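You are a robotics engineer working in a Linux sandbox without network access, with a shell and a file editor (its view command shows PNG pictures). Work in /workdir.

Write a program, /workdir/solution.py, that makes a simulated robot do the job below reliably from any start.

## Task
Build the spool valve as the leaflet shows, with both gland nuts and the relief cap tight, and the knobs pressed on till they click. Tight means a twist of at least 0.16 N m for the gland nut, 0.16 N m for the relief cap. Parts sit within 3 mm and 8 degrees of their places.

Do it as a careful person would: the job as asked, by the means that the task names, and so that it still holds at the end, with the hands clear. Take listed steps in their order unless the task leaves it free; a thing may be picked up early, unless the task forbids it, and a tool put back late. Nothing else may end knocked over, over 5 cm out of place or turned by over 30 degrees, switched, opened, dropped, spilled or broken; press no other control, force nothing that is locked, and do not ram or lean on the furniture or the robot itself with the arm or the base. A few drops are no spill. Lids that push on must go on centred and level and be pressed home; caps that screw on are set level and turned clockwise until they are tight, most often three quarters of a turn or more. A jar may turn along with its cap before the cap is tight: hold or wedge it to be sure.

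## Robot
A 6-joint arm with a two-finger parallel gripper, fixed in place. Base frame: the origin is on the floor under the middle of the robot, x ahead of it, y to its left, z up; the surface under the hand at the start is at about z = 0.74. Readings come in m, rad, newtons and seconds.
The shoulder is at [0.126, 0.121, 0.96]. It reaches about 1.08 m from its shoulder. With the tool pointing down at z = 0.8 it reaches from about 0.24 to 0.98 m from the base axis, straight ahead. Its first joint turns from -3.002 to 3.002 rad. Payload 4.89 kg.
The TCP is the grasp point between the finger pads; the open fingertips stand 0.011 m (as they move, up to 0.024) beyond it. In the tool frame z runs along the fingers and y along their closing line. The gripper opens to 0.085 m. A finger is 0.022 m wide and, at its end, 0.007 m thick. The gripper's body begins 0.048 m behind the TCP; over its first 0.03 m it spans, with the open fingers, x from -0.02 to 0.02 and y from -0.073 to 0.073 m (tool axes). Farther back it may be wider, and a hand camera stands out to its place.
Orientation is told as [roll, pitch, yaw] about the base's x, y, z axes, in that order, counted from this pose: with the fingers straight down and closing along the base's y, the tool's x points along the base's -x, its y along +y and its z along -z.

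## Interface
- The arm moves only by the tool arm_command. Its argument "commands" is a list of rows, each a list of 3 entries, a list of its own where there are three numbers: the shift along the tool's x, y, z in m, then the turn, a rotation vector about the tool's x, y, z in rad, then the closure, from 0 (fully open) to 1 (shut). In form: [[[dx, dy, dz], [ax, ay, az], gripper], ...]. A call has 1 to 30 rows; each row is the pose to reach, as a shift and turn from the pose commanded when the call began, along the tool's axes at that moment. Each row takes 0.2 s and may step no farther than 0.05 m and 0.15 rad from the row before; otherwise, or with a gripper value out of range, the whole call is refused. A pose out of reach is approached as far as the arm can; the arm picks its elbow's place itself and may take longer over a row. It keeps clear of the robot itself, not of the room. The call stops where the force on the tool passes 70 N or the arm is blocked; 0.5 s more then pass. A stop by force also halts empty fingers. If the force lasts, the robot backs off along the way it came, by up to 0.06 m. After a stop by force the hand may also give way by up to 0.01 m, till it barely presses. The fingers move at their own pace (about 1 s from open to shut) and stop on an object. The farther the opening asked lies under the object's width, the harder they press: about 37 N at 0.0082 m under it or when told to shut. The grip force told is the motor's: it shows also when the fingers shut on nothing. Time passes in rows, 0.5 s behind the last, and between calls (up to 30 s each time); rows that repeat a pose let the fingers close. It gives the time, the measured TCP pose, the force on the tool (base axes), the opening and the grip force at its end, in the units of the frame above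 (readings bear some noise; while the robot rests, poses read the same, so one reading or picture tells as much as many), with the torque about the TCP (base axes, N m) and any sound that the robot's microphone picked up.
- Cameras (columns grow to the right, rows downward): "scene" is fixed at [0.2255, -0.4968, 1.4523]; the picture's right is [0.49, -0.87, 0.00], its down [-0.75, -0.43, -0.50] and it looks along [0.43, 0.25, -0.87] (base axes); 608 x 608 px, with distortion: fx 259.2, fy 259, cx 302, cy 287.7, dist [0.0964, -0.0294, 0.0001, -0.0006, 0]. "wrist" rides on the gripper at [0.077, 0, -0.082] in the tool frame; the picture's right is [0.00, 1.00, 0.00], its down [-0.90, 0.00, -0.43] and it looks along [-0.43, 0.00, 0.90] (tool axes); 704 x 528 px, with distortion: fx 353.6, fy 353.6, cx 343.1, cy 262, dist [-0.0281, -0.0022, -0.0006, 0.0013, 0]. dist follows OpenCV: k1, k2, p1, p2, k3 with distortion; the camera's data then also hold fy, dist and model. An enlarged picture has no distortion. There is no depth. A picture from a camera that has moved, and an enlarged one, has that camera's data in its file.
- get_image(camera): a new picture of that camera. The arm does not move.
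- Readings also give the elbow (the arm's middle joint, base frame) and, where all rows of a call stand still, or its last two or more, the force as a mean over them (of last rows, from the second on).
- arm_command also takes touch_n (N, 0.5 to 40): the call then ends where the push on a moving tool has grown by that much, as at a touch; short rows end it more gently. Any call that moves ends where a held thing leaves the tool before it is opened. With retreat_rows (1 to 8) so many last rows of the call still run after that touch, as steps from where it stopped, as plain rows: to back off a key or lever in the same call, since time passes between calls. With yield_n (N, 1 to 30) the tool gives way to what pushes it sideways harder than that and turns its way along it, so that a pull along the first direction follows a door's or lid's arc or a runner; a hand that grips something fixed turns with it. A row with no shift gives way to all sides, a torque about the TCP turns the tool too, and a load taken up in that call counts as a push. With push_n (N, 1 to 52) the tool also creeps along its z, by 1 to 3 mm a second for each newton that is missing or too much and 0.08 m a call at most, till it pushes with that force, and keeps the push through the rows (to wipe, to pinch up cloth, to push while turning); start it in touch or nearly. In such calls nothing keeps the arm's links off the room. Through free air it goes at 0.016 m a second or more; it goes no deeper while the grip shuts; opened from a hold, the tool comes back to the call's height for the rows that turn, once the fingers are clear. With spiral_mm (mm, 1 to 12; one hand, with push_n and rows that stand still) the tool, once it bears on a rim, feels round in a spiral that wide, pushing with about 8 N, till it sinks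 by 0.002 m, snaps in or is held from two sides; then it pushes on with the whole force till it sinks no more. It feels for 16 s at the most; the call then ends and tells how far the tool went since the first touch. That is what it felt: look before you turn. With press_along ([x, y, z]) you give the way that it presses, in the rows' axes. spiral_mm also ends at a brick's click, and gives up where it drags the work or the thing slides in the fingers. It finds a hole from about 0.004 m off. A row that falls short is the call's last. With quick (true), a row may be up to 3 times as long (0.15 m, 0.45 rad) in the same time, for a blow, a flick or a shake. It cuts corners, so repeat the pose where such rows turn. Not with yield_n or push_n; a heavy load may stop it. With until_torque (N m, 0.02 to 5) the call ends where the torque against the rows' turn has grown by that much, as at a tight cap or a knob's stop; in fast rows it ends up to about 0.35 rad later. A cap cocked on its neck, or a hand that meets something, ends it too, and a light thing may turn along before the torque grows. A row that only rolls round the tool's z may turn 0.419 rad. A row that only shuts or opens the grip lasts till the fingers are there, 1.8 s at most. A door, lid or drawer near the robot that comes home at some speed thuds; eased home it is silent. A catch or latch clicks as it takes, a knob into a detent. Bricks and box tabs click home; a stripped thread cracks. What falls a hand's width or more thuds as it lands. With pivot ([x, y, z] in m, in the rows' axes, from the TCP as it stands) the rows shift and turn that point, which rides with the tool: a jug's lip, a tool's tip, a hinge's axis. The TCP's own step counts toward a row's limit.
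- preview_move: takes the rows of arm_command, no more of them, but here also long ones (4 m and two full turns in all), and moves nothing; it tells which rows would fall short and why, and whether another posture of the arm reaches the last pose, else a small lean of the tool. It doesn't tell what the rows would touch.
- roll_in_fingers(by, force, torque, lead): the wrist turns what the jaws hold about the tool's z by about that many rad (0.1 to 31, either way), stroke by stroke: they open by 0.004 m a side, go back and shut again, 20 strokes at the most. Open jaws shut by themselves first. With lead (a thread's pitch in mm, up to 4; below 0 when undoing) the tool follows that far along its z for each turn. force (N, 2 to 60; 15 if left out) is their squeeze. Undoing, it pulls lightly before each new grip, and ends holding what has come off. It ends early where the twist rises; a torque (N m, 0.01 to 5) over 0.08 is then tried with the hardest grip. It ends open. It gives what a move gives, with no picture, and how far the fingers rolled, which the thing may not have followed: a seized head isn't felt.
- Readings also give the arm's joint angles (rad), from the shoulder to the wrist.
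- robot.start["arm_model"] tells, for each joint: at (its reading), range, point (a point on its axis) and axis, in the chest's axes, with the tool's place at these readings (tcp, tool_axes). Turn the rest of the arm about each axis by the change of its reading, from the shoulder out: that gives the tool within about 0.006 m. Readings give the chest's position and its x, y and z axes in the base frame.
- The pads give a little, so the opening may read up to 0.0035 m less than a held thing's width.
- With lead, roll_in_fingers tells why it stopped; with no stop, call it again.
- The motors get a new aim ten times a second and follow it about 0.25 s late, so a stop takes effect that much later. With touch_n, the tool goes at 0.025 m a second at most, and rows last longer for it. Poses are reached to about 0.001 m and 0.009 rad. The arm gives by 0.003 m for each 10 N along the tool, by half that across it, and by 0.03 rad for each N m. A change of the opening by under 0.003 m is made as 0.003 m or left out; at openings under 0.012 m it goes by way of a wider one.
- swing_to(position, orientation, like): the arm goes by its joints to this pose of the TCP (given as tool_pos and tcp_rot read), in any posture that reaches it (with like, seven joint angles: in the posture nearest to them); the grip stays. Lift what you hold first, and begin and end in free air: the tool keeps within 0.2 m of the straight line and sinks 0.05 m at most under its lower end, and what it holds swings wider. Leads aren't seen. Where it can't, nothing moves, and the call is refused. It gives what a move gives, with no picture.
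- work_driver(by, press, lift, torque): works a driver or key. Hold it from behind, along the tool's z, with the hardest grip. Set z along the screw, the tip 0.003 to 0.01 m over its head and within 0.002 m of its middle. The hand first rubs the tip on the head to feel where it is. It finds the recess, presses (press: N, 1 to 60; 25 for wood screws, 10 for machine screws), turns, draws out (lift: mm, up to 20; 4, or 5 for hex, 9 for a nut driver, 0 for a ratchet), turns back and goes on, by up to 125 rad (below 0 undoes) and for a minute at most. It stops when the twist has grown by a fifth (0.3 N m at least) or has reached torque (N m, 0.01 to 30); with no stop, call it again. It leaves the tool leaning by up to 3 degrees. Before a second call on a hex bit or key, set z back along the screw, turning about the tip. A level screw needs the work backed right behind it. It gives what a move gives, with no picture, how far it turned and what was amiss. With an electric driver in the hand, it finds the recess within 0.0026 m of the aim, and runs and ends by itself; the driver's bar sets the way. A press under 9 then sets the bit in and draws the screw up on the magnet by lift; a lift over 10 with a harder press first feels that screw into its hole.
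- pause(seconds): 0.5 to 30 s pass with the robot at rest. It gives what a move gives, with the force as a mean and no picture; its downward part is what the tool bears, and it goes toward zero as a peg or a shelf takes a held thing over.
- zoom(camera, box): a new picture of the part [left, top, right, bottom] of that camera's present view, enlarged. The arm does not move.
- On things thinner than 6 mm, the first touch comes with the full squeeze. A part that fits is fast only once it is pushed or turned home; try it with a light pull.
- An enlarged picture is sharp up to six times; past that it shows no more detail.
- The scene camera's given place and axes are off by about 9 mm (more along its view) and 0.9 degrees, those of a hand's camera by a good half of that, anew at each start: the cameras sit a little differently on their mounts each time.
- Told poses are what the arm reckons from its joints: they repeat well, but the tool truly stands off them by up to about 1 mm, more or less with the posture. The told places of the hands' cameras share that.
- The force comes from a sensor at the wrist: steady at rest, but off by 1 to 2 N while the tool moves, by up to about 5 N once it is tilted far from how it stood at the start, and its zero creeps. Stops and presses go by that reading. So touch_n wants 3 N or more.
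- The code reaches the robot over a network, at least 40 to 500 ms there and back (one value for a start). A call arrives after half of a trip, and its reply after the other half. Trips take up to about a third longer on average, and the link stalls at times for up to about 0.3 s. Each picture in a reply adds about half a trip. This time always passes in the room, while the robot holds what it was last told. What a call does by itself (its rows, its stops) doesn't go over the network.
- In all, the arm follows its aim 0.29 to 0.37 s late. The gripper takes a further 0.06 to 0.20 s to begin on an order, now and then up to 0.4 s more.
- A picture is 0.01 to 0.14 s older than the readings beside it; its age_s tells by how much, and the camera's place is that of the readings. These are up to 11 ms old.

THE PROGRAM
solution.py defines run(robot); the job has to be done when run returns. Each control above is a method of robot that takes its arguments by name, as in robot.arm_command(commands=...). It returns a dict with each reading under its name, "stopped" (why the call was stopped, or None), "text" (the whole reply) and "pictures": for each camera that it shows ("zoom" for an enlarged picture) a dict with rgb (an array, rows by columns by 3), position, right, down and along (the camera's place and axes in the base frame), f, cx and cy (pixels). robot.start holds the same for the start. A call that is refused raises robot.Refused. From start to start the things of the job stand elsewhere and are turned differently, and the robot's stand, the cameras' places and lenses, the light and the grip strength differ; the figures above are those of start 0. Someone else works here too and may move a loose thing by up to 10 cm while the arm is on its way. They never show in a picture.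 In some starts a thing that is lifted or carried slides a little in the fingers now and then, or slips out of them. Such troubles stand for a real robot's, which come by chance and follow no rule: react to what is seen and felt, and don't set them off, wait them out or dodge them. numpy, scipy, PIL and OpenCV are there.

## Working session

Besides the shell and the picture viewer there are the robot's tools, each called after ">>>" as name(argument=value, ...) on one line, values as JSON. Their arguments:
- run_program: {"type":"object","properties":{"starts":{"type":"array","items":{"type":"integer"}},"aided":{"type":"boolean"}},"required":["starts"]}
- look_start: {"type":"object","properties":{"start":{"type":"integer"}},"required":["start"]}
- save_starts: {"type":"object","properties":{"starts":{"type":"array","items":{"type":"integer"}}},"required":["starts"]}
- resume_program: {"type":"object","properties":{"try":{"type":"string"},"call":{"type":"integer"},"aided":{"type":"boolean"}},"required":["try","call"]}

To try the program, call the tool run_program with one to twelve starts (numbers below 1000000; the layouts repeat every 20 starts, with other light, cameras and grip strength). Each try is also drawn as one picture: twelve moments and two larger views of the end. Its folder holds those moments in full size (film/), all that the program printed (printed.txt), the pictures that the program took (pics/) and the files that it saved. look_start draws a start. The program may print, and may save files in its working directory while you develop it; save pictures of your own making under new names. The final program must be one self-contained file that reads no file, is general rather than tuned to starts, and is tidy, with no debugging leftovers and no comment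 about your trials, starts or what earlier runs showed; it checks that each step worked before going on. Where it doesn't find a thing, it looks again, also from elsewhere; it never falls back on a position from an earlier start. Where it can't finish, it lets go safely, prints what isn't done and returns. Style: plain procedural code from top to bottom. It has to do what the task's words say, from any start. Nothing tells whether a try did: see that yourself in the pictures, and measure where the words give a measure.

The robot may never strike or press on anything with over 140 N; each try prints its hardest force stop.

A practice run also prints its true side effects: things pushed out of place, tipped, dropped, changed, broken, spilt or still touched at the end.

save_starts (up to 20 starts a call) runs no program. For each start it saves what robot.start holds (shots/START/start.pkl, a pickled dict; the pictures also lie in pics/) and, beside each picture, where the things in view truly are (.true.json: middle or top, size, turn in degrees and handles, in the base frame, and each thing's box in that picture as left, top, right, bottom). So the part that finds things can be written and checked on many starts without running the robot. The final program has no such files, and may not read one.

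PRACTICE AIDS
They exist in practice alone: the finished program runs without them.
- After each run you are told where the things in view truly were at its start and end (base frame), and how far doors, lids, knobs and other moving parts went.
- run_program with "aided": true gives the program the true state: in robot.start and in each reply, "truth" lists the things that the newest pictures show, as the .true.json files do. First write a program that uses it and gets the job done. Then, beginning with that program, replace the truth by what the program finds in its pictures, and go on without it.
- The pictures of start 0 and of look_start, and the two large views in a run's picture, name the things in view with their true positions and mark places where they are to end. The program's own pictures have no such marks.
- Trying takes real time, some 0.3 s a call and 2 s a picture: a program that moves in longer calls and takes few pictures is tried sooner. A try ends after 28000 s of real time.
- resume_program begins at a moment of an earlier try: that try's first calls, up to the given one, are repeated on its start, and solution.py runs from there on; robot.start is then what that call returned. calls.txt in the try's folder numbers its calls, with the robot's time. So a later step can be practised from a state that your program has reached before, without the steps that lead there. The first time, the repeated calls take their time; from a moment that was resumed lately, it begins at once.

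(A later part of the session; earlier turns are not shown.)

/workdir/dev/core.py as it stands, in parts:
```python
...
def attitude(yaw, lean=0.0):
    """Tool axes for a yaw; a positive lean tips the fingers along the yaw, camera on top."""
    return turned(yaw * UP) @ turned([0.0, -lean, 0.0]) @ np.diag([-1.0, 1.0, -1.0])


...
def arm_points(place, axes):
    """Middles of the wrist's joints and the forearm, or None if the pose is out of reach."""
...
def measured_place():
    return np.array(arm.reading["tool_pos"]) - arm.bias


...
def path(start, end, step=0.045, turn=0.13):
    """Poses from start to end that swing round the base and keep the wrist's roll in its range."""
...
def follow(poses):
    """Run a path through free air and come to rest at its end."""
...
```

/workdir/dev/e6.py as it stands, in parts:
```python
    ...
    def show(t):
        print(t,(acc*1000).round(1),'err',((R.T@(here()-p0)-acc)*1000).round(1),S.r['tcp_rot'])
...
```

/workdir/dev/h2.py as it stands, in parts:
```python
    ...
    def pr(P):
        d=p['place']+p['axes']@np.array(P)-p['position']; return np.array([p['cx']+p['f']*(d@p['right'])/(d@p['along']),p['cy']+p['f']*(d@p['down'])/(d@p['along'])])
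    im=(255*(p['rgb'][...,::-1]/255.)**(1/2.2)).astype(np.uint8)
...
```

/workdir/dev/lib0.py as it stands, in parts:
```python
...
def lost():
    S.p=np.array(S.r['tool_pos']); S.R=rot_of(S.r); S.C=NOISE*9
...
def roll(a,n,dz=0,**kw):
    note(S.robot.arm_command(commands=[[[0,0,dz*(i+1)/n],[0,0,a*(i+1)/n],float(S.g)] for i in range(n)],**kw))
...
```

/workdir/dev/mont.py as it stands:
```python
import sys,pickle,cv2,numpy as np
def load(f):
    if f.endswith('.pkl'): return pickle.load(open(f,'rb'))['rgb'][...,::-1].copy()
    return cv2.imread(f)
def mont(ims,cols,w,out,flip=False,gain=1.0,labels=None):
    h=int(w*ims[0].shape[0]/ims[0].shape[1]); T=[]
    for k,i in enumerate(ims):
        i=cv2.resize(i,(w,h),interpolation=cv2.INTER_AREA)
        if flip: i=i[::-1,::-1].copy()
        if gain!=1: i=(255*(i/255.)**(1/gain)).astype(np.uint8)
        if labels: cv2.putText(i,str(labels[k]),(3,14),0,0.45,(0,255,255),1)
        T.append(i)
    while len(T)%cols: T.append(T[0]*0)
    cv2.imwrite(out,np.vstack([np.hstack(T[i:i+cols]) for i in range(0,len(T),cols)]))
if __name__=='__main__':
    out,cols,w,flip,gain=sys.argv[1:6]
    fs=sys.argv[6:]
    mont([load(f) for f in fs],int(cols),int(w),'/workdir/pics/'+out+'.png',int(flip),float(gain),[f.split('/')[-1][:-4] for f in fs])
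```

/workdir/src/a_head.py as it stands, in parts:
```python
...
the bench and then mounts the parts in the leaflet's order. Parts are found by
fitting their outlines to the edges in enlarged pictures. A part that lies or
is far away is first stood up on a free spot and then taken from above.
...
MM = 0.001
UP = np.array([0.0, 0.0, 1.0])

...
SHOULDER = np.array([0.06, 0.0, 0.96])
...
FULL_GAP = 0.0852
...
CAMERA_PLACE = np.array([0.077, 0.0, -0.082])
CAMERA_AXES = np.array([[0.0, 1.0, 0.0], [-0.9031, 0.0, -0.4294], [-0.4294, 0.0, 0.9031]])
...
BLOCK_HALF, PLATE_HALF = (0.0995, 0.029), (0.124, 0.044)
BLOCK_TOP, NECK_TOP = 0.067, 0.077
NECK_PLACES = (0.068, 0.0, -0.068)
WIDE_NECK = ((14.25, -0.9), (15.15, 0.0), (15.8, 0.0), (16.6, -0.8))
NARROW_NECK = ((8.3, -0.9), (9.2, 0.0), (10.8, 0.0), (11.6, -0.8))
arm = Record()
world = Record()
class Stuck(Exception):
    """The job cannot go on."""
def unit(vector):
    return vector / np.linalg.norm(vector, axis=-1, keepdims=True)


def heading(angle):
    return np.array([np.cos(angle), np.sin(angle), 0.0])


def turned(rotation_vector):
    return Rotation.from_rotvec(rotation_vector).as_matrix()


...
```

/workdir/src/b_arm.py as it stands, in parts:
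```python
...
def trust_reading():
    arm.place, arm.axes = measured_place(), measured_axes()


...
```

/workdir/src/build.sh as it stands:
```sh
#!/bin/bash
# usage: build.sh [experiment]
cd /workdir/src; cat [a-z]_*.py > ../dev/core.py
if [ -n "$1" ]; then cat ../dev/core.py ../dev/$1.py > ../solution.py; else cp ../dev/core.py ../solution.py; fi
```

View /workdir/pics/t.png

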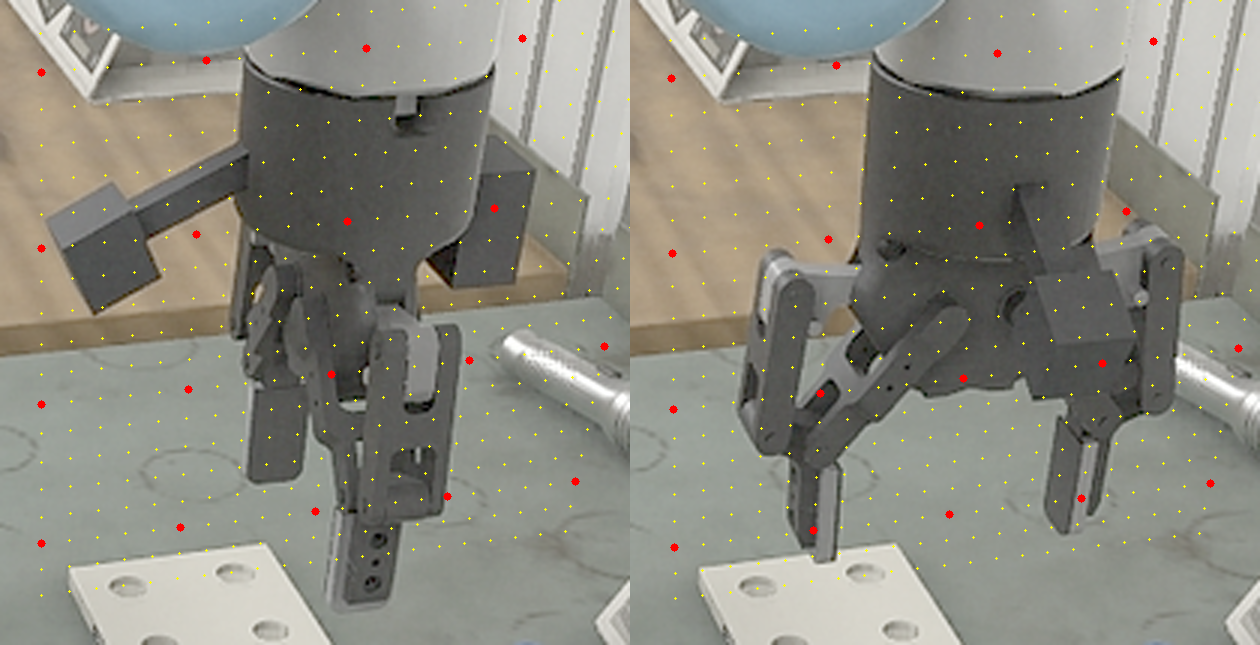

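```bash
cd /workdir/src; cat > c_pictures.py <<'E'
# ---------------------------------------------------------------- pictures

def make_view(rgb, place, axes, focus, centre):
    """A pinhole picture with its edge field; a gradient's angle is doubled so that its sign is lost."""
    light = cv2.GaussianBlur(np.log(rgb.astype(np.float32) + 20), (0, 0), 0.8)
    gx, gy = (cv2.Sobel(light, cv2.CV_32F, *order, scale=1 / 8) for order in ((1, 0), (0, 1)))
    edges = np.dstack([(gx * gx - gy * gy).mean(2), (2 * gx * gy).mean(2)])
    power = np.linalg.norm(edges, axis=2, keepdims=True) + 1e-12
    edges *= 1 / (power + 0.035 * np.sqrt(power))
    return Record(rgb=rgb, edges=edges, place=place, axes=axes, focus=focus, centre=np.array(centre))


def corrected(view, mount):
    """The view with its camera moved by a shift and a turn along the camera's own axes."""
    moved = {"place": view.place + view.axes.T @ mount[:3], "axes": turned(mount[3:]).T @ view.axes}
    return Record(**{**vars(view), **moved})


def photo(box):
    picture = arm.robot.zoom(camera="wrist", box=[int(round(b)) for b in box])["pictures"]["zoom"]
    left, _, right = np.linalg.svd([picture["right"], picture["down"], picture["along"]])
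    view = make_view(picture["rgb"], np.array(picture["position"]), left @ right, picture["f"],
                     (picture["cx"], picture["cy"]))
    tool_axes = view.axes.T @ CAMERA_AXES
    tool_place = view.place - tool_axes @ CAMERA_PLACE
    view.tool = (tool_place, tool_axes)
    arm.biases.append(np.array(arm.reading["tool_pos"]) - tool_place)
    arm.bias = np.mean(arm.biases, axis=0)
    return corrected(view, world.mount)


def wrist_camera(place, axes):
    """The wrist camera, without a picture, for a pose of the tool."""
    lens = arm.robot.start["pictures"]["wrist"]
    told = Record(place=place + axes @ CAMERA_PLACE, axes=CAMERA_AXES @ axes.T, focus=lens["f"],
                  centre=np.array([lens["cx"], lens["cy"]]))
    return corrected(told, world.mount)


def photo_of(point, field):
    """An enlarged picture that shows so wide a field round a point."""
    camera = wrist_camera(arm.place, arm.axes)
    half = np.clip(field * pixels_per_metre(camera, point) / 2, 56, 350) * np.array([1, 0.75])
    middle = np.clip(project(camera, point), half, np.array([704, 528]) - half)
    return photo(np.r_[middle - half, middle + half])


def viewpoint(point, distance, axes, pitch=0.0):
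    """Where the TCP stands if the camera sees the point from that far, so many radians above its axis."""
    ray = CAMERA_AXES[2] * np.cos(pitch) - CAMERA_AXES[1] * np.sin(pitch)
    return point - axes @ (CAMERA_PLACE + distance * ray)


def project(view, points):
    local = (points - view.place) @ view.axes.T
    return view.centre + view.focus * local[..., :2] / np.maximum(local[..., 2:], 0.01)


def on_level(view, pixels, height):
    """The points at a height that these pixels show."""
    slopes = (np.asarray(pixels, float) - view.centre) / view.focus
    rays = slopes @ view.axes[:2] + view.axes[2]
    return view.place + rays * (height - view.place[2]) / np.minimum(rays[..., 2:], -0.05)


def pixels_per_metre(view, point):
    return view.focus / max(0.01, (point - view.place) @ view.axes[2])


def in_picture(view, pixels, border=2):
    return np.all((pixels >= border) & (pixels < np.array(view.rgb.shape[1::-1]) - border), axis=-1)


def sample(image, pixels):
    return np.stack([map_coordinates(image[..., k], [pixels[..., 1], pixels[..., 0]], order=1)
                     for k in range(image.shape[2])], axis=-1)


def from_above(view, height, pixel):
    """The view as a camera at the same place, looking straight down, would show it at a scale."""
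    rows, columns = view.rgb.shape[:2]
    corners = on_level(view, [(0, 0), (columns, 0), (columns, rows), (0, rows)], height)[:, :2]
    corners = np.clip(corners, view.place[:2] - 0.7, view.place[:2] + 0.7)
    low, high = corners.min(0), corners.max(0)
    above = Record(place=view.place, axes=np.diag([1.0, -1.0, -1.0]), focus=(view.place[2] - height) / pixel,
                   centre=np.array([view.place[0] - low[0], high[1] - view.place[1]]) / pixel)
    grid = np.dstack(np.meshgrid(*(np.arange(n) for n in ((high - low) / pixel).astype(int))))
    source = project(view, on_level(above, grid, height)).astype(np.float32)
    soft = cv2.GaussianBlur(view.rgb, (0, 0), max(0.3, 0.35 * pixel * view.focus / (view.place[2] - height)))
    rgb = cv2.remap(soft, source, None, cv2.INTER_LINEAR, borderMode=cv2.BORDER_REPLICATE)
    above = make_view(rgb, above.place, above.axes, above.focus, above.centre)
    above.edges *= in_picture(view, source)[..., None]
    return above


# An outline is a tuple (points, tangents, weights); hidden points weigh nothing.

def joined(outlines):
    return tuple(np.concatenate(pieces) for pieces in zip(*outlines))


def ring(centre, radius, axis=UP, count=48):
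    first = unit(np.cross(axis, [0.31, 0.95, 0.05]))
    second = np.cross(axis, first)
    angles = np.linspace(0, 2 * np.pi, count, endpoint=False)[:, None]
    return (centre + radius * (np.cos(angles) * first + np.sin(angles) * second),
            np.cos(angles) * second - np.sin(angles) * first, np.ones(count))


def line(start, end, count):
    shares = (np.arange(count)[:, None] + 0.5) / count
    return start + shares * (end - start), np.tile(unit(end - start), (count, 1)), np.ones(count)


def rectangle(centre, yaw, half):
    along, across = heading(yaw) * half[0], heading(yaw + np.pi / 2) * half[1]
    return np.array([centre + a * along + b * across for a, b in ((1, 1), (-1, 1), (-1, -1), (1, -1))])


def border(corners, spacing):
    return joined(line(a, b, int(round(np.linalg.norm(b - a) / spacing)))
                  for a, b in zip(corners, np.roll(corners, -1, axis=0)))


def traced(view, outline):
    """An outline's pixels, their normals, and the normals with doubled angles."""
    points, tangents, _ = outline
    pixels = project(view, points)
    along = unit(project(view, points + 1e-4 * tangents) - pixels + 1e-9)
    normals = along[:, ::-1] * [1, -1]
    doubled = np.column_stack([normals[:, 0] ** 2 - normals[:, 1] ** 2, 2 * normals[:, 0] * normals[:, 1]])
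    return pixels, normals, doubled


def edge_score(view, outline, slack=1.0):
    """How well the picture's edges run along the outline, from about 0 for chance up to 1."""
    pixels, normals, doubled = traced(view, outline)
    weights = outline[2] * in_picture(view, pixels)
    steps = np.linspace(-slack, slack, 3)[:, None, None]
    response = (sample(view.edges, pixels + steps * normals) * doubled).sum(-1).max(0)
    return float(weights @ response / max(weights.sum(), 0.6 * outline[2].sum(), 1e-9))


def slide(view, edges, outline, allowed=None):
    """The shift in pixels that lays the outline best on an edge field, and the score there."""
    pixels, _, doubled = traced(view, outline)
    shown = outline[2] > 0
    cells = np.rint(pixels[shown]).astype(int)
    low = cells.min(0)
    template = np.zeros((*(cells.max(0) - low + 1)[::-1], 2), np.float32)
    np.add.at(template, tuple((cells - low).T[::-1]), doubled[shown] * outline[2][shown, None] / outline[2].sum())
    first, last = allowed if allowed is not None else (-low, np.array(edges.shape[1::-1]) - cells.max(0))
    first, last = np.asarray(first, int), np.asarray(last, int)
    size = np.maximum(last - first, 0) + template.shape[1::-1]
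    window = cv2.warpAffine(edges, np.column_stack([np.eye(2), -(low + first)]), tuple(size.tolist()))
    _, score, _, spot = cv2.minMaxLoc(cv2.matchTemplate(window, template, cv2.TM_CCORR))
    return first + np.array(spot), score


def align(scene, guess, spread, widths):
    """Adjust parameters, known to within a spread, till outlines lie on edges.

    scene(parameters) lists pairs of a view and an outline. Each round looks for
    edges within one of the widths on either side of the outline.
    """
    values, spread = np.array(guess, float), np.array(spread, float)
    nudges = np.minimum(spread, 1e-3) * 0.05
    steps = np.linspace(-2, 2, 17)[:, None]
    for width in widths:
        pairs = scene(values)
        nudged = [scene(values + nudge) for nudge in np.diag(nudges)]
        normal_matrix, pull = np.diag(spread ** -2), (guess - values) / spread ** 2
        for k, (view, outline) in enumerate(pairs):
            pixels, normals, doubled = traced(view, outline)
            scale = pixels_per_metre(view, outline[0].mean(0))
            reach = max(1.5, width * scale)
            response = (sample(view.edges, pixels + (reach * steps)[..., None] * normals) * doubled).sum(-1)
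            votes = np.maximum(response, 0) ** 4 * np.exp(-steps ** 2 / 2)
            offsets = reach * (votes * steps).sum(0) / (votes.sum(0) + 1e-9)
            weights = outline[2] * in_picture(view, pixels) * np.sqrt(votes.max(0)) / reach ** 2
            slopes = np.column_stack([((project(other[k][0], other[k][1][0]) - pixels) * normals).sum(1) / nudge
                                      for other, nudge in zip(nudged, nudges)])
            normal_matrix = normal_matrix + slopes.T @ (weights[:, None] * slopes)
            pull = pull + slopes.T @ (weights * offsets)
        values = values + np.linalg.solve(normal_matrix, pull)
    return values


E
cat > d_block.py <<'E'
# ---------------------------------------------------------------- the block

def neck_outline(index, top):
    rims = NARROW_NECK if index == 2 else WIDE_NECK
    return joined(ring(top + rise * MM * UP, radius * MM, count=36) for radius, rise in rims)


def neck_tops(block):
    """The middles of the necks' tops for a block given as x, y, the bench's height, and yaw."""
    return np.array([block[:3] + NECK_TOP * UP + place * heading(block[3]) for place in NECK_PLACES])


def block_outline(block):
    edge = border(rectangle(block[:3] + BLOCK_TOP * UP, block[3], BLOCK_HALF), 0.0015)
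    return joined([edge] + [neck_outline(k, top) for k, top in enumerate(neck_tops(block))])


def spot_block(view, bench, yaws):
    """The best place for the block in a picture, and its score."""
    above = from_above(view, bench + BLOCK_TOP, 1.2 * MM)
    edges = cv2.GaussianBlur(above.edges, (0, 0), 1.3)
    middle = on_level(above, np.array(above.rgb.shape[1::-1]) / 2, bench + BLOCK_TOP)
    trials = []
    for yaw in yaws:
        block = np.r_[middle[:2], bench, yaw]
        half = np.array(above.rgb.shape[1::-1]) // 2
        offset, score = slide(above, edges, block_outline(block), (-half, half))
        trials.append((score, block + np.r_[offset * [1, -1] * 1.2 * MM, 0, 0]))
    fits = []
    for _, block in sorted(trials, key=lambda trial: -trial[0])[:4]:
        block = align(lambda b: [(view, block_outline(b))], block, (0.02, 0.02, 0.03, 0.1),
                      np.geomspace(3 * MM, 0.5 * MM, 10))
        fits.append((edge_score(view, block_outline(block)), block))
    return max(fits, key=lambda fit: fit[0])


def look_from(place, axes):
    """Move high above the bench to a pose for a picture."""
    level = max(arm.place[2], place[2])
    stops = [(np.r_[arm.place[:2], level], arm.axes), (np.r_[place[:2], level], axes), (place, axes)]
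    starts = [(arm.place, arm.axes)] + stops
    return follow([pose for a, b in zip(starts, stops) for pose in path(a, b)])


def find_block():
    """Scan the reach of the arm, beginning where the fixed camera points, till the block shows."""
    scene = arm.robot.start["pictures"]["scene"]
    aim = scene["position"] + scene["along"] * (BENCH - scene["position"][2]) / scene["along"][2]
    first = np.arctan2(aim[1], aim[0] - SHOULDER[0])
    for radius in (0.72, 0.5, 0.9):
        for bearing in first + np.array([0.0, 0.5, -0.5, 1.0, -1.0, 1.6, -1.6]):
            axes = attitude(bearing)
            place = viewpoint(np.r_[SHOULDER[:2], BENCH] + radius * heading(bearing), 0.46, axes, 0.22)
            if abs(bearing) > 1.7 or arm_points(place, axes) is None or not look_from(place, axes):
                continue
            score, block = spot_block(photo((0, 0, 704, 528)), BENCH, np.arange(0, 2 * np.pi, 0.05))
            if score > 0.3:
                view = photo_of(neck_tops(block)[1], 0.3)
                score, block = spot_block(view, block[2], block[3] + np.array([-0.04, 0, 0.04, np.pi]))
                if score > 0.4:
                    return block, view
    raise Stuck("the valve block was not found")


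def calibrate(block, first_view):
    """Work out how the wrist camera sits on its mount, and the block's pose, from many sides."""
    facing = block[3] + np.pi / 2
    if heading(facing) @ block[:3] < 0:
        facing += np.pi
    sightings = [(first_view, block)]
    for turn, lean, distance in ((2.6, 0.0, 0.34), (1.57, -0.35, 0.24), (1.57, 0.2, 0.3), (0.0, 0.25, 0.3),
                                 (0.0, -0.4, 0.22), (-1.57, 0.0, 0.2), (-2.6, -0.3, 0.26), (-1.2, 0.2, 0.33),
                                 (0.0, 0.0, 0.19)):
        axes = attitude(facing + turn, lean)
        middle = neck_tops(block)[1]
        place = viewpoint(middle, distance, axes, 0.15)
        if arm_points(place, axes) is None or not look_from(place, axes):
            continue
        view = photo_of(middle, 0.25)
        score, seen = spot_block(view, block[2], block[3] + np.array([-0.03, 0.0, 0.03]))
        if score > 0.35:
            sightings.append((view, seen))
    if len(sightings) < 5:
        raise Stuck("the block was not seen from enough sides to calibrate the camera")

    def misfit(values):
        errors = [(project(corrected(view, values[4:]), neck_tops(values[:4])) - project(view, neck_tops(seen)))
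                  / pixels_per_metre(view, seen[:3]) / MM for view, seen in sightings]
        return np.r_[np.ravel(errors), values[4:] / 0.03]

    values = least_squares(misfit, np.r_[block, np.zeros(6)], loss="soft_l1", f_scale=0.5, x_scale=MM).x
    values = align(lambda v: [(corrected(view, v[4:]), block_outline(v[:4])) for view, _ in sightings], values,
                   np.full(10, 0.005), np.geomspace(1.2 * MM, 0.4 * MM, 8))
    world.block, world.bench, world.mount, world.facing = values[:4], values[2], values[4:], facing
    world.necks = neck_tops(world.block)
    return sightings


E
sed -i 's/^UP = np.array(\[0.0, 0.0, 1.0\])/&\nBENCH = 0.74/' a_head.py; ./build.sh
cat > ../dev/h3.py <<'E'
from core import *
import pickle,glob,time
def V(p):
    l,_,r=np.linalg.svd([p['right'],p['down'],p['along']]); return make_view(p['rgb'],np.array(p['position']),l@r,p['f'],(p['cx'],p['cy']))
if __name__=='__main__':
  for f in sorted(glob.glob('../runs/005_start0/v[0-9].pkl'))[:4]:
    t=time.time();v=V(pickle.load(open(f,'rb'))); print(f[-8:],spot_block(v,0.74,np.arange(0,6.28,.05)),time.time()-t)
  for s in range(20):
    p=pickle.load(open(f'../shots/{s}/start.pkl','rb'))['pictures']['wrist']
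    K=np.array([[p['f'],0,p['cx']],[0,p['f'],p['cy']],[0,0,1]]);p['rgb']=cv2.undistort(p['rgb'],K,p['dist'])
    t=time.time();sc,b=spot_block(V(p),0.74,np.arange(0,6.28,.05)); print(s,round(sc,2),b.round(3),project(V(p),b[:3]+[0,0,.07]).round(),round(time.time()-t,1))
E
cd ../dev; python3 h3.py
```

```text
0/v0.pkl (0.7720521239637309, array([ 0.68778074, -0.39553699,  0.73015608,  0.78150086])) 1.8891923427581787
0/v1.pkl (0.7996015829693075, array([ 0.68589008, -0.39384025,  0.730587  ,  0.78046417])) 1.491356372833252
0/v2.pkl (0.2847842427020858, array([ 0.67923704, -0.38664013,  0.73147015,  0.78058497])) 2.2106456756591797
0/v3.pkl (0.8137791190396053, array([ 0.67744246, -0.39472514,  0.73050476,  0.78079786])) 1.7293810844421387
0 0.72 [ 0.681 -0.394  0.729  0.78 ] [119. 278.] 5.8
1 0.68 [ 0.608 -0.395  0.744  0.799] [368. 478.] 5.8
2 0.65 [0.671 0.05  0.746 1.558] [688. 306.] 4.4
3 0.54 [ 0.737 -0.363  0.731  3.923] [ 78. 314.] 5.7
4 0.61 [ 0.654 -0.364  0.755  0.784] [444. 428.] 5.2
5 0.41 [ 0.319 -0.636  0.755  3.818] [286. 420.] 5.4
6 0.74 [ 0.545 -0.397  0.735  0.785] [ 66. 270.] 4.2
7 0.77 [ 0.506 -0.504  0.74   0.794] [232. 316.] 4.3
8 0.49 [0.665 0.047 0.743 1.577] [124. 376.] 4.6
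9 0.35 [ 1.105 -0.223  0.715  3.068] [139. 482.] 6.0
10 0.39 [ 0.513 -0.572  0.747  5.214] [245. 450.] 4.8
11 0.76 [ 0.65  -0.435  0.744  0.784] [204. 270.] 5.4
12 0.24 [0.957 0.057 0.734 5.501] [322. 459.] 4.2
13 0.69 [ 0.655 -0.366  0.741  0.783] [450. 493.] 6.1
14 0.76 [0.719 0.154 0.737 2.348] [378. 354.] 4.3
15 0.77 [ 0.545 -0.394  0.732  0.788] [168. 204.] 5.6
16 0.69 [ 0.675 -0.47   0.743  0.79 ] [129. 265.] 5.1
17 0.78 [ 0.651 -0.435  0.739  0.775] [ 54. 300.] 5.3
18 0.36 [ 0.942 -0.442  0.738  5.549] [ 38. 442.] 5.3
19 0.37 [ 0.534 -0.455  0.72   0.776] [317. 464.] 4.7
```

```bash
cd /workdir/src; python3 - <<'E'
import re
s=open('d_block.py').read()
s=s.replace('''        fits.append((edge_score(view, block_outline(block)), block))
''','''        scores = [edge_score(view, neck_outline(k, top)) for k, top in enumerate(neck_tops(block))]
        fits.append((min(edge_score(view, block_outline(block)), 1.3 * np.mean(scores)), block))
''').replace("if score > 0.4:","if score > 0.5:")
open('d_block.py','w').write(s)
E
cat > ../dev/f2.py <<'E'
import pickle,time
def look_at(point, yaw):
    for lean in (-0.1, 0.1, -0.3, 0.3, 0.5, 0.7):
        for turn in (0.0, 0.5, -0.5):
            axes = attitude(yaw + turn, lean)
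            place = viewpoint(point, 0.4 / np.cos(0.126 + lean), axes, 0.317)
            if arm_points(place, axes) is not None and look_from(place, axes):
                return True
    return False
TR={}
def keep(v): return dict(rgb=v.rgb,place=v.place,axes=v.axes,focus=v.focus,centre=v.centre,tool=v.tool)
def run(robot):
    arm.robot=robot; arm.reading=robot.start; arm.bias=np.zeros(3); arm.biases=[]; arm.gap=FULL_GAP; trust_reading(); world.mount=np.zeros(6)
    z=robot.zoom
    def zoom(**k):
        r=z(**k)
        for t in r.get('truth',[]): TR[(t['name'],round(t['centre'][0],2),round(t['centre'][1],2))]=t
        return r
    class P: pass
    arm.robot=P(); arm.robot.start=robot.start; arm.robot.zoom=zoom
    def ac(**k):
        r=robot.arm_command(**k)
        if r['stopped'] or 'out of reach' in r['text']: print('SHORT',r['tool_pos'],r['tcp_rot'],r['stopped'],[v for k,v in r.items() if 'reach' in k])
        return r
    arm.robot.arm_command=ac
    s=calibrate(*find_block())
    D=dict(cal=[(keep(v),b) for v,b in s],block=world.block,mount=world.mount,facing=world.facing,survey=[],close=[])
    print(len(s),world.block.round(4),(world.mount*1000).round(1),(arm.bias*1000).round(1),[round(edge_score(corrected(v,world.mount),block_outline(world.block)),2) for v,b in s])
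    done=set()
    for u,w in ((-.36,-.14),(0,-.14),(.36,-.14),(.36,.13),(0,.13),(-.36,.13)):
        p=world.block[:3]+u*heading(world.facing-np.pi/2)+w*heading(world.facing)
        if not look_at(p,world.facing): print('no look',u,w); continue
        v=photo((148,0,538,292)); D['survey'].append(keep(v))
        for k,t in list(TR.items()):
            c=np.array(t['centre'])
            if k not in done and in_picture(v,project(v,c),25) and max(t['size'])<0.085:
                done.add(k); D['close'].append((keep(photo_of(c,0.127)),t))
    D['truth']=list(TR.values()); print(len(done),len(TR))
    pickle.dump(D,open('data.pkl','wb'))
E
./build.sh f2
```

```text
(no output)
```

>>> run_program(starts=[1,2,5], aided=true)

```text
start 1: the program ran to its end; ended at 93 s after 50 calls; force stops 0; side effects: none; picture: runs/016_start1/film.png
truly, at the start (base frame, m): valve sleeve middle [0.753, -0.472, 0.768], turned -104.0 degrees; spool spring middle [0.75, -0.362, 0.749], turned -135.0 degrees; stemmed spool middle [0.702, -0.228, 0.75], turned 131.0 degrees; valve sleeve middle [0.565, -0.324, 0.754], turned 45.0 degrees; spool spring middle [0.708, -0.401, 0.749], turned 43.0 degrees; stemmed spool middle [0.849, -0.398, 0.779], turned 106.0 degrees; steel ball middle [0.172, -0.607, 0.748], turned -97.0 degrees; bronze plunger middle [0.453, -0.34, 0.748], turned -68.0 degrees; gland nut middle [0.683, -0.519, 0.747], turned 13.0 degrees; spool knob middle [0.539, -0.57, 0.753], turned 120.0 degrees; gland nut middle [0.415, -0.432, 0.747], turned 34.0 degrees; spool knob middle [0.437, -0.672, 0.753], turned 16.0 degrees; relief cap middle [0.506, -0.83, 0.752], turned 2.0 degrees
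truly, at the end (base frame, m): valve sleeve middle [0.753, -0.472, 0.768], turned -104.0 degrees; spool spring middle [0.75, -0.362, 0.749], turned -135.0 degrees; stemmed spool middle [0.702, -0.228, 0.75], turned 131.0 degrees; valve sleeve middle [0.565, -0.324, 0.754], turned 45.0 degrees; spool spring middle [0.708, -0.401, 0.749], turned 43.0 degrees; stemmed spool middle [0.849, -0.398, 0.779], turned 106.0 degrees; bronze plunger middle [0.453, -0.34, 0.748], turned -68.0 degrees; gland nut middle [0.683, -0.519, 0.747], turned 13.0 degrees; spool knob middle [0.539, -0.57, 0.753], turned 120.0 degrees; gland nut middle [0.415, -0.432, 0.747], turned 34.0 degrees; spool knob middle [0.437, -0.672, 0.753], turned 16.0 degrees; relief cap middle [0.506, -0.83, 0.752], turned 2.0 degrees; spool board middle [0.817, -0.244, 0.746], turned -135.0 degrees
10 [ 0.6111 -0.3997  0.7408  0.7863] [-5.8  4.1 12.  -0.3  8.6  6.8] [ 0.5 -0.   0.2] [0.79, 0.79, 0.8, 0.81, 0.81, 0.81, 0.76, 0.77, 0.78, 0.79]
14 18

start 2: the program ran to its end; ended at 74 s after 48 calls; force stops 0; side effects: none; picture: runs/016_start2/film.png
truly, at the start (base frame, m): valve sleeve middle [0.584, 0.076, 0.754], turned -90.0 degrees; spool spring middle [0.806, 0.185, 0.751], turned 105.0 degrees; stemmed spool middle [0.805, 0.142, 0.779], turned -148.0 degrees; valve sleeve middle [0.475, 0.217, 0.768], turned 143.0 degrees; spool spring middle [0.674, 0.171, 0.759], turned -159.0 degrees; stemmed spool middle [0.571, 0.111, 0.75], turned -90.0 degrees; steel ball middle [0.567, -0.013, 0.748], turned 115.0 degrees; relief spring middle [0.602, -0.257, 0.75], turned 78.0 degrees; bronze plunger middle [0.765, 0.071, 0.748], turned -25.0 degrees; gland nut middle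 [0.574, -0.329, 0.747], turned -43.0 degrees; spool knob middle [0.583, -0.153, 0.753], turned 119.0 degrees; gland nut middle [0.839, 0.004, 0.747], turned -72.0 degrees; spool knob middle [0.848, -0.267, 0.753], turned -1.0 degrees; relief cap middle [0.736, -0.142, 0.752], turned 12.0 degrees; relief board middle [0.655, -0.182, 0.746], turned -90.0 degrees
truly, at the end (base frame, m): valve sleeve middle [0.584, 0.076, 0.754], turned -90.0 degrees; spool spring middle [0.806, 0.185, 0.751], turned 105.0 degrees; stemmed spool middle [0.805, 0.142, 0.779], turned -148.0 degrees; valve sleeve middle [0.475, 0.217, 0.768], turned 143.0 degrees; spool spring middle [0.674, 0.171, 0.759], turned -159.0 degrees; stemmed spool middle [0.571, 0.111, 0.75], turned -90.0 degrees; bronze plunger middle [0.765, 0.071, 0.748], turned -25.0 degrees; gland nut middle [0.574, -0.329, 0.747], turned -43.0 degrees; spool knob middle [0.583, -0.153, 0.753], turned 119.0 degrees; gland nut middle [0.839, 0.004, 0.747], turned -72.0 degrees; spool knob middle [0.848, -0.267, 0.753], turned -1.0 degrees; relief cap middle [0.736, -0.142, 0.752], turned 12.0 degrees; spool board middle [0.7, 0.305, 0.746], turned -90.0 degrees; torch middle [1.03, 0.52, 0.762], turned -78.0 degrees; leaflet middle [1.0, 0.097, 0.873], turned -91.0 degrees
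10 [0.6641 0.0506 0.741  1.5696] [-3.8 -3.2 -2.  10.6  7.1 -7.3] [-0.1 -0.9  0.3] [0.8, 0.83, 0.81, 0.83, 0.81, 0.81, 0.82, 0.79, 0.78, 0.79]
14 19

start 5: the program ran to its end; ended at 72 s after 46 calls; force stops 0; side effects: none; picture: runs/016_start5/film.png
truly, at the start (base frame, m): valve sleeve middle [0.68, -0.521, 0.768], turned -161.0 degrees; spool spring middle [0.588, -0.407, 0.749], turned -136.0 degrees; stemmed spool middle [0.555, -0.387, 0.779], turned -59.0 degrees; valve sleeve middle [0.653, -0.193, 0.768], turned 29.0 degrees; spool spring middle [0.564, -0.324, 0.751], turned 170.0 degrees; stemmed spool middle [0.702, -0.441, 0.787], turned 19.0 degrees; steel ball middle [0.37, -0.601, 0.748], turned -128.0 degrees; relief spring middle [0.42, -0.435, 0.75], turned 84.0 degrees; bronze plunger middle [0.395, -0.739, 0.748], turned -115.0 degrees; gland nut middle [0.345, -0.705, 0.747], turned -106.0 degrees; spool knob middle [0.618, -0.766, 0.753], turned -12.0 degrees; gland nut middle [0.506, -0.83, 0.747], turned -41.0 degrees; spool knob middle [0.405, -0.858, 0.753], turned -31.0 degrees; relief cap middle [0.559, -0.691, 0.752], turned 83.0 degrees
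truly, at the end (base frame, m): valve sleeve middle [0.68, -0.521, 0.768], turned -161.0 degrees; spool spring middle [0.588, -0.407, 0.749], turned -136.0 degrees; stemmed spool middle [0.555, -0.387, 0.779], turned -59.0 degrees; valve sleeve middle [0.653, -0.193, 0.768], turned 29.0 degrees; spool spring middle [0.564, -0.324, 0.751], turned 170.0 degrees; stemmed spool middle [0.702, -0.441, 0.787], turned 19.0 degrees; steel ball middle [0.37, -0.601, 0.748], turned -128.0 degrees; relief spring middle [0.42, -0.435, 0.75], turned 84.0 degrees; bronze plunger middle [0.395, -0.739, 0.748], turned -115.0 degrees; gland nut middle [0.345, -0.705, 0.747], turned -106.0 degrees; spool knob middle [0.618, -0.766, 0.753], turned -12.0 degrees; gland nut middle [0.506, -0.83, 0.747], turned -41.0 degrees; spool knob middle [0.405, -0.858, 0.753], turned -31.0 degrees; relief cap middle [0.559, -0.691, 0.752], turned 83.0 degrees; spool board middle [0.817, -0.314, 0.746], turned -135.0 degrees
9 [ 0.6122 -0.4692  0.7409  0.7884] [ 0.9  1.4 -3.9  5.4  3.3 -3. ] [-0.4 -0.6  0.2] [0.79, 0.8, 0.78, 0.8, 0.79, 0.79, 0.78, 0.77, 0.76]
14 17
```

```bash
cd /workdir/dev; cat > m2.py <<'E'
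import sys,pickle,glob
from mont import *
run,s,what=sys.argv[1:4]
D=pickle.load(open(glob.glob(f'/workdir/runs/{run}*_start{s}/data.pkl')[0],'rb'))
if what=='survey': mont([v['rgb'][...,::-1].copy() for v in D['survey']],3,600,'/workdir/pics/t.png',1,1.3)
if what=='close': mont([v['rgb'][...,::-1].copy() for v,t in D['close']],5,380,'/workdir/pics/t2.png',1,1.3,[t['name'] for v,t in D['close']])
for t in D['truth']:
    if max(t['size'])>.085 and what=='survey': print({k:v for k,v in t.items() if k!='box'})
E
python3 m2.py 016 2 survey; python3 m2.py 016 2 close
```

```text
{'name': 'leaflet', 'centre': [1.0, 0.097, 0.873], 'size': [0.42, 0.193, 0.265], 'yaw': -91.0, 'tilt': 0, 'foot_top_z': [0.74, 1.005]}
{'name': 'relief board', 'centre': [0.655, -0.182, 0.746], 'size': [0.144, 0.048, 0.012], 'yaw': -90.0, 'tilt': 0, 'foot_top_z': [0.74, 0.752]}
{'name': 'spool board', 'centre': [0.7, 0.305, 0.746], 'size': [0.18, 0.12, 0.012], 'yaw': -90.0, 'tilt': 0, 'foot_top_z': [0.74, 0.752]}
{'name': 'masking tape', 'centre': [1.03, -0.45, 0.752], 'size': [0.112, 0.112, 0.025], 'yaw': -90.0, 'tilt': 0, 'foot_top_z': [0.74, 0.765]}
{'name': 'torch', 'centre': [1.03, 0.52, 0.762], 'size': [0.167, 0.044, 0.044], 'yaw': -78.0, 'tilt': 0, 'foot_top_z': [0.74, 0.784], 'handles': [[1.024, 0.543, 0.758]]}
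```

View /workdir/pics/t.png

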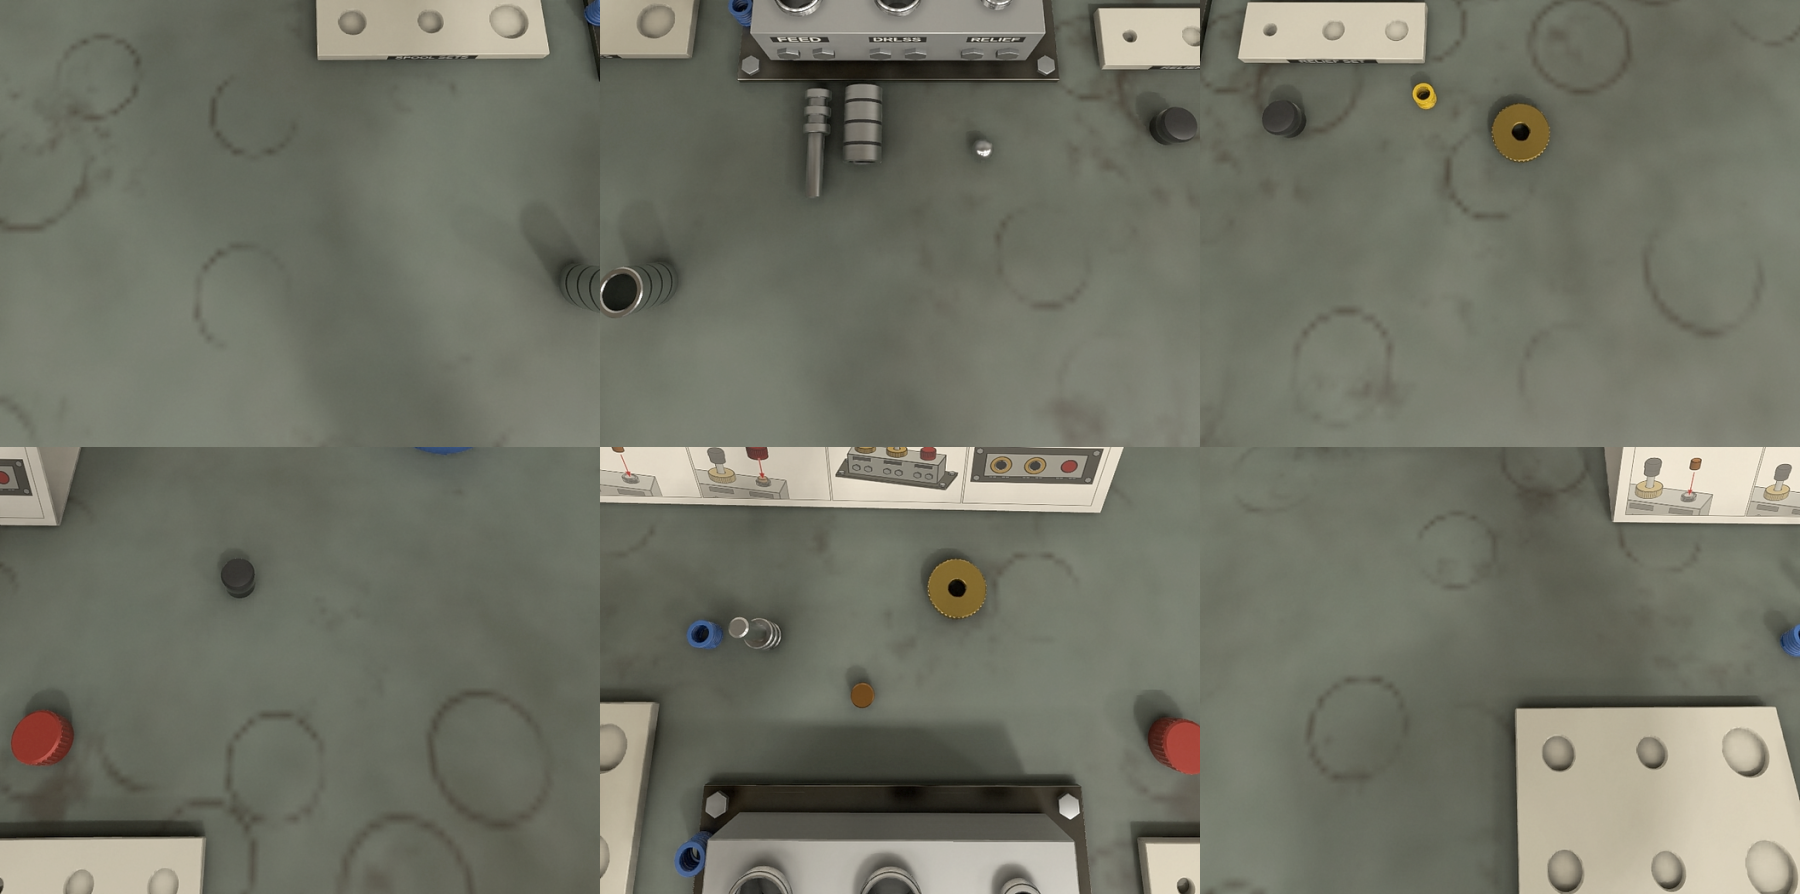

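View /workdir/pics/t2.png

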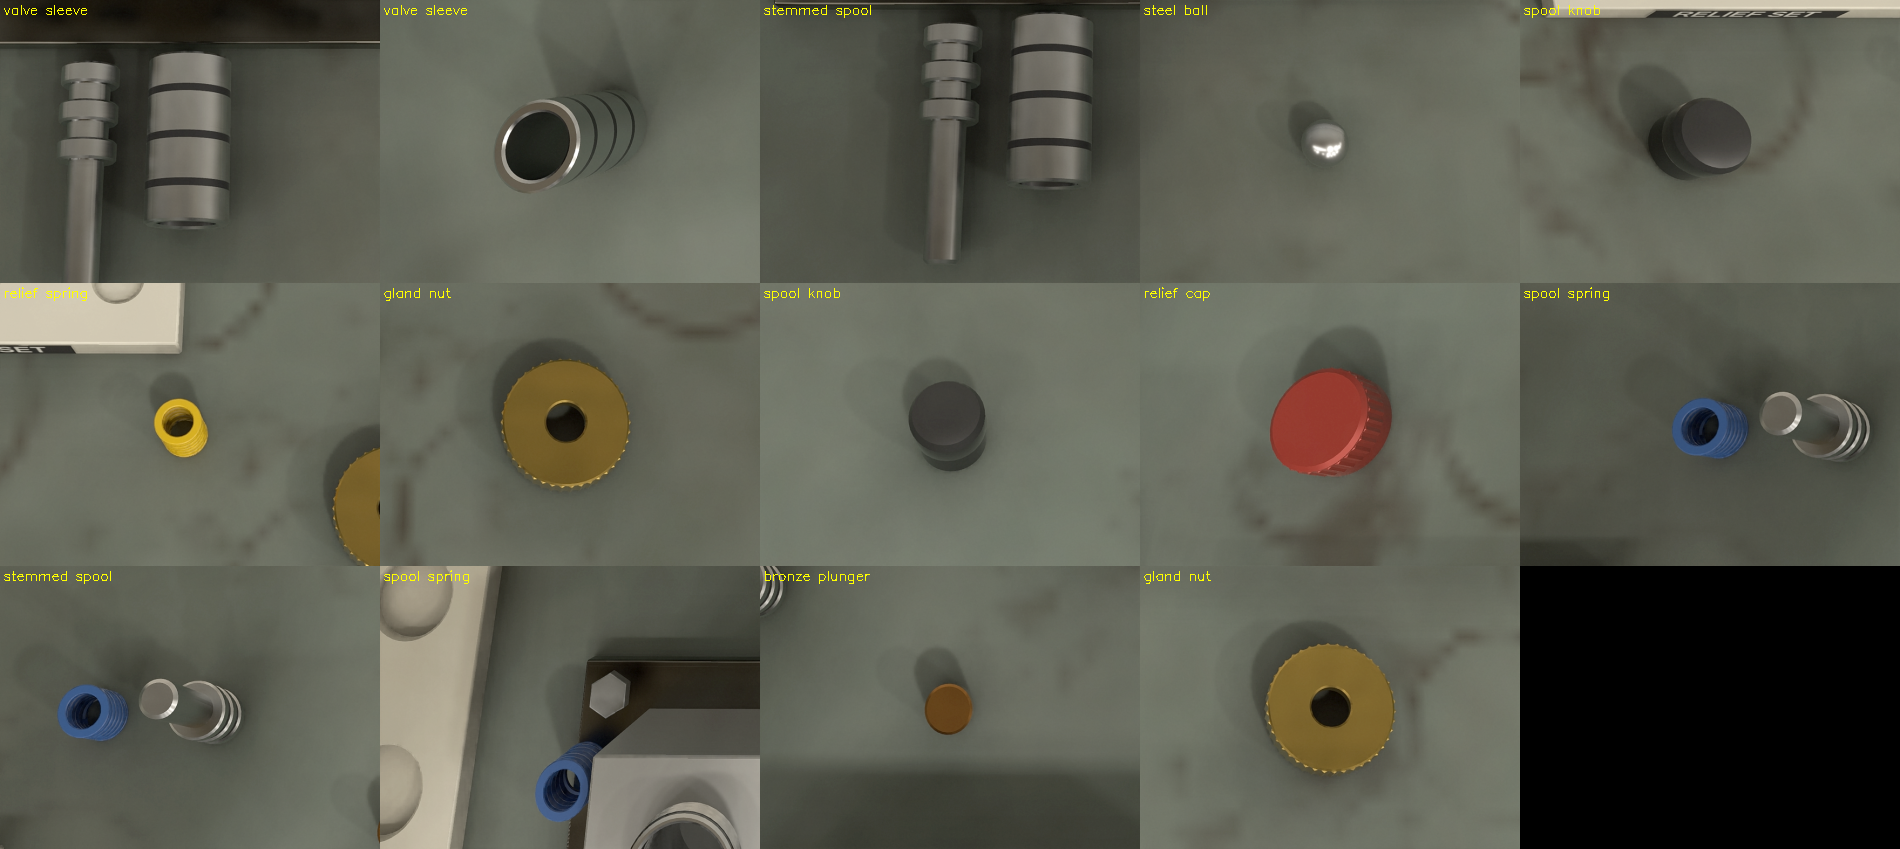

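```bash
cd /workdir/src; python3 - <<'E'
s=open('../dev/f2.py').read()
s=s.replace("((-.36,-.14),(0,-.14),(.36,-.14),(.36,.13),(0,.13),(-.36,.13))","[(u*(-1)**i,w) for i,w in enumerate((-.19,0,.19)) for u in (-.39,-.13,.13,.39)]")
s=s.replace("done=set()","done={}").replace("if k not in done and in_picture(v,project(v,c),25)","if done.get(k,0)<2 and in_picture(v,project(v,c),-60)").replace("done.add(k);","done[k]=done.get(k,0)+1;")
s=s.replace("    D['truth']=","""    D['wide']=[]
    for u in (-.15,.15):
        look_at(world.block[:3]+u*heading(world.facing-np.pi/2)+0.15*heading(world.facing),world.facing); D['wide'].append(keep(photo((0,0,704,528))))
    D['truth']=""")
s=s.replace(",[round(edge_score(corrected(v,world.mount),block_outline(world.block)),2) for v,b in s]","")
open('../dev/f2.py','w').write(s)
E
./build.sh f2; rm -rf ../runs/016*
```

```text
(no output)
```

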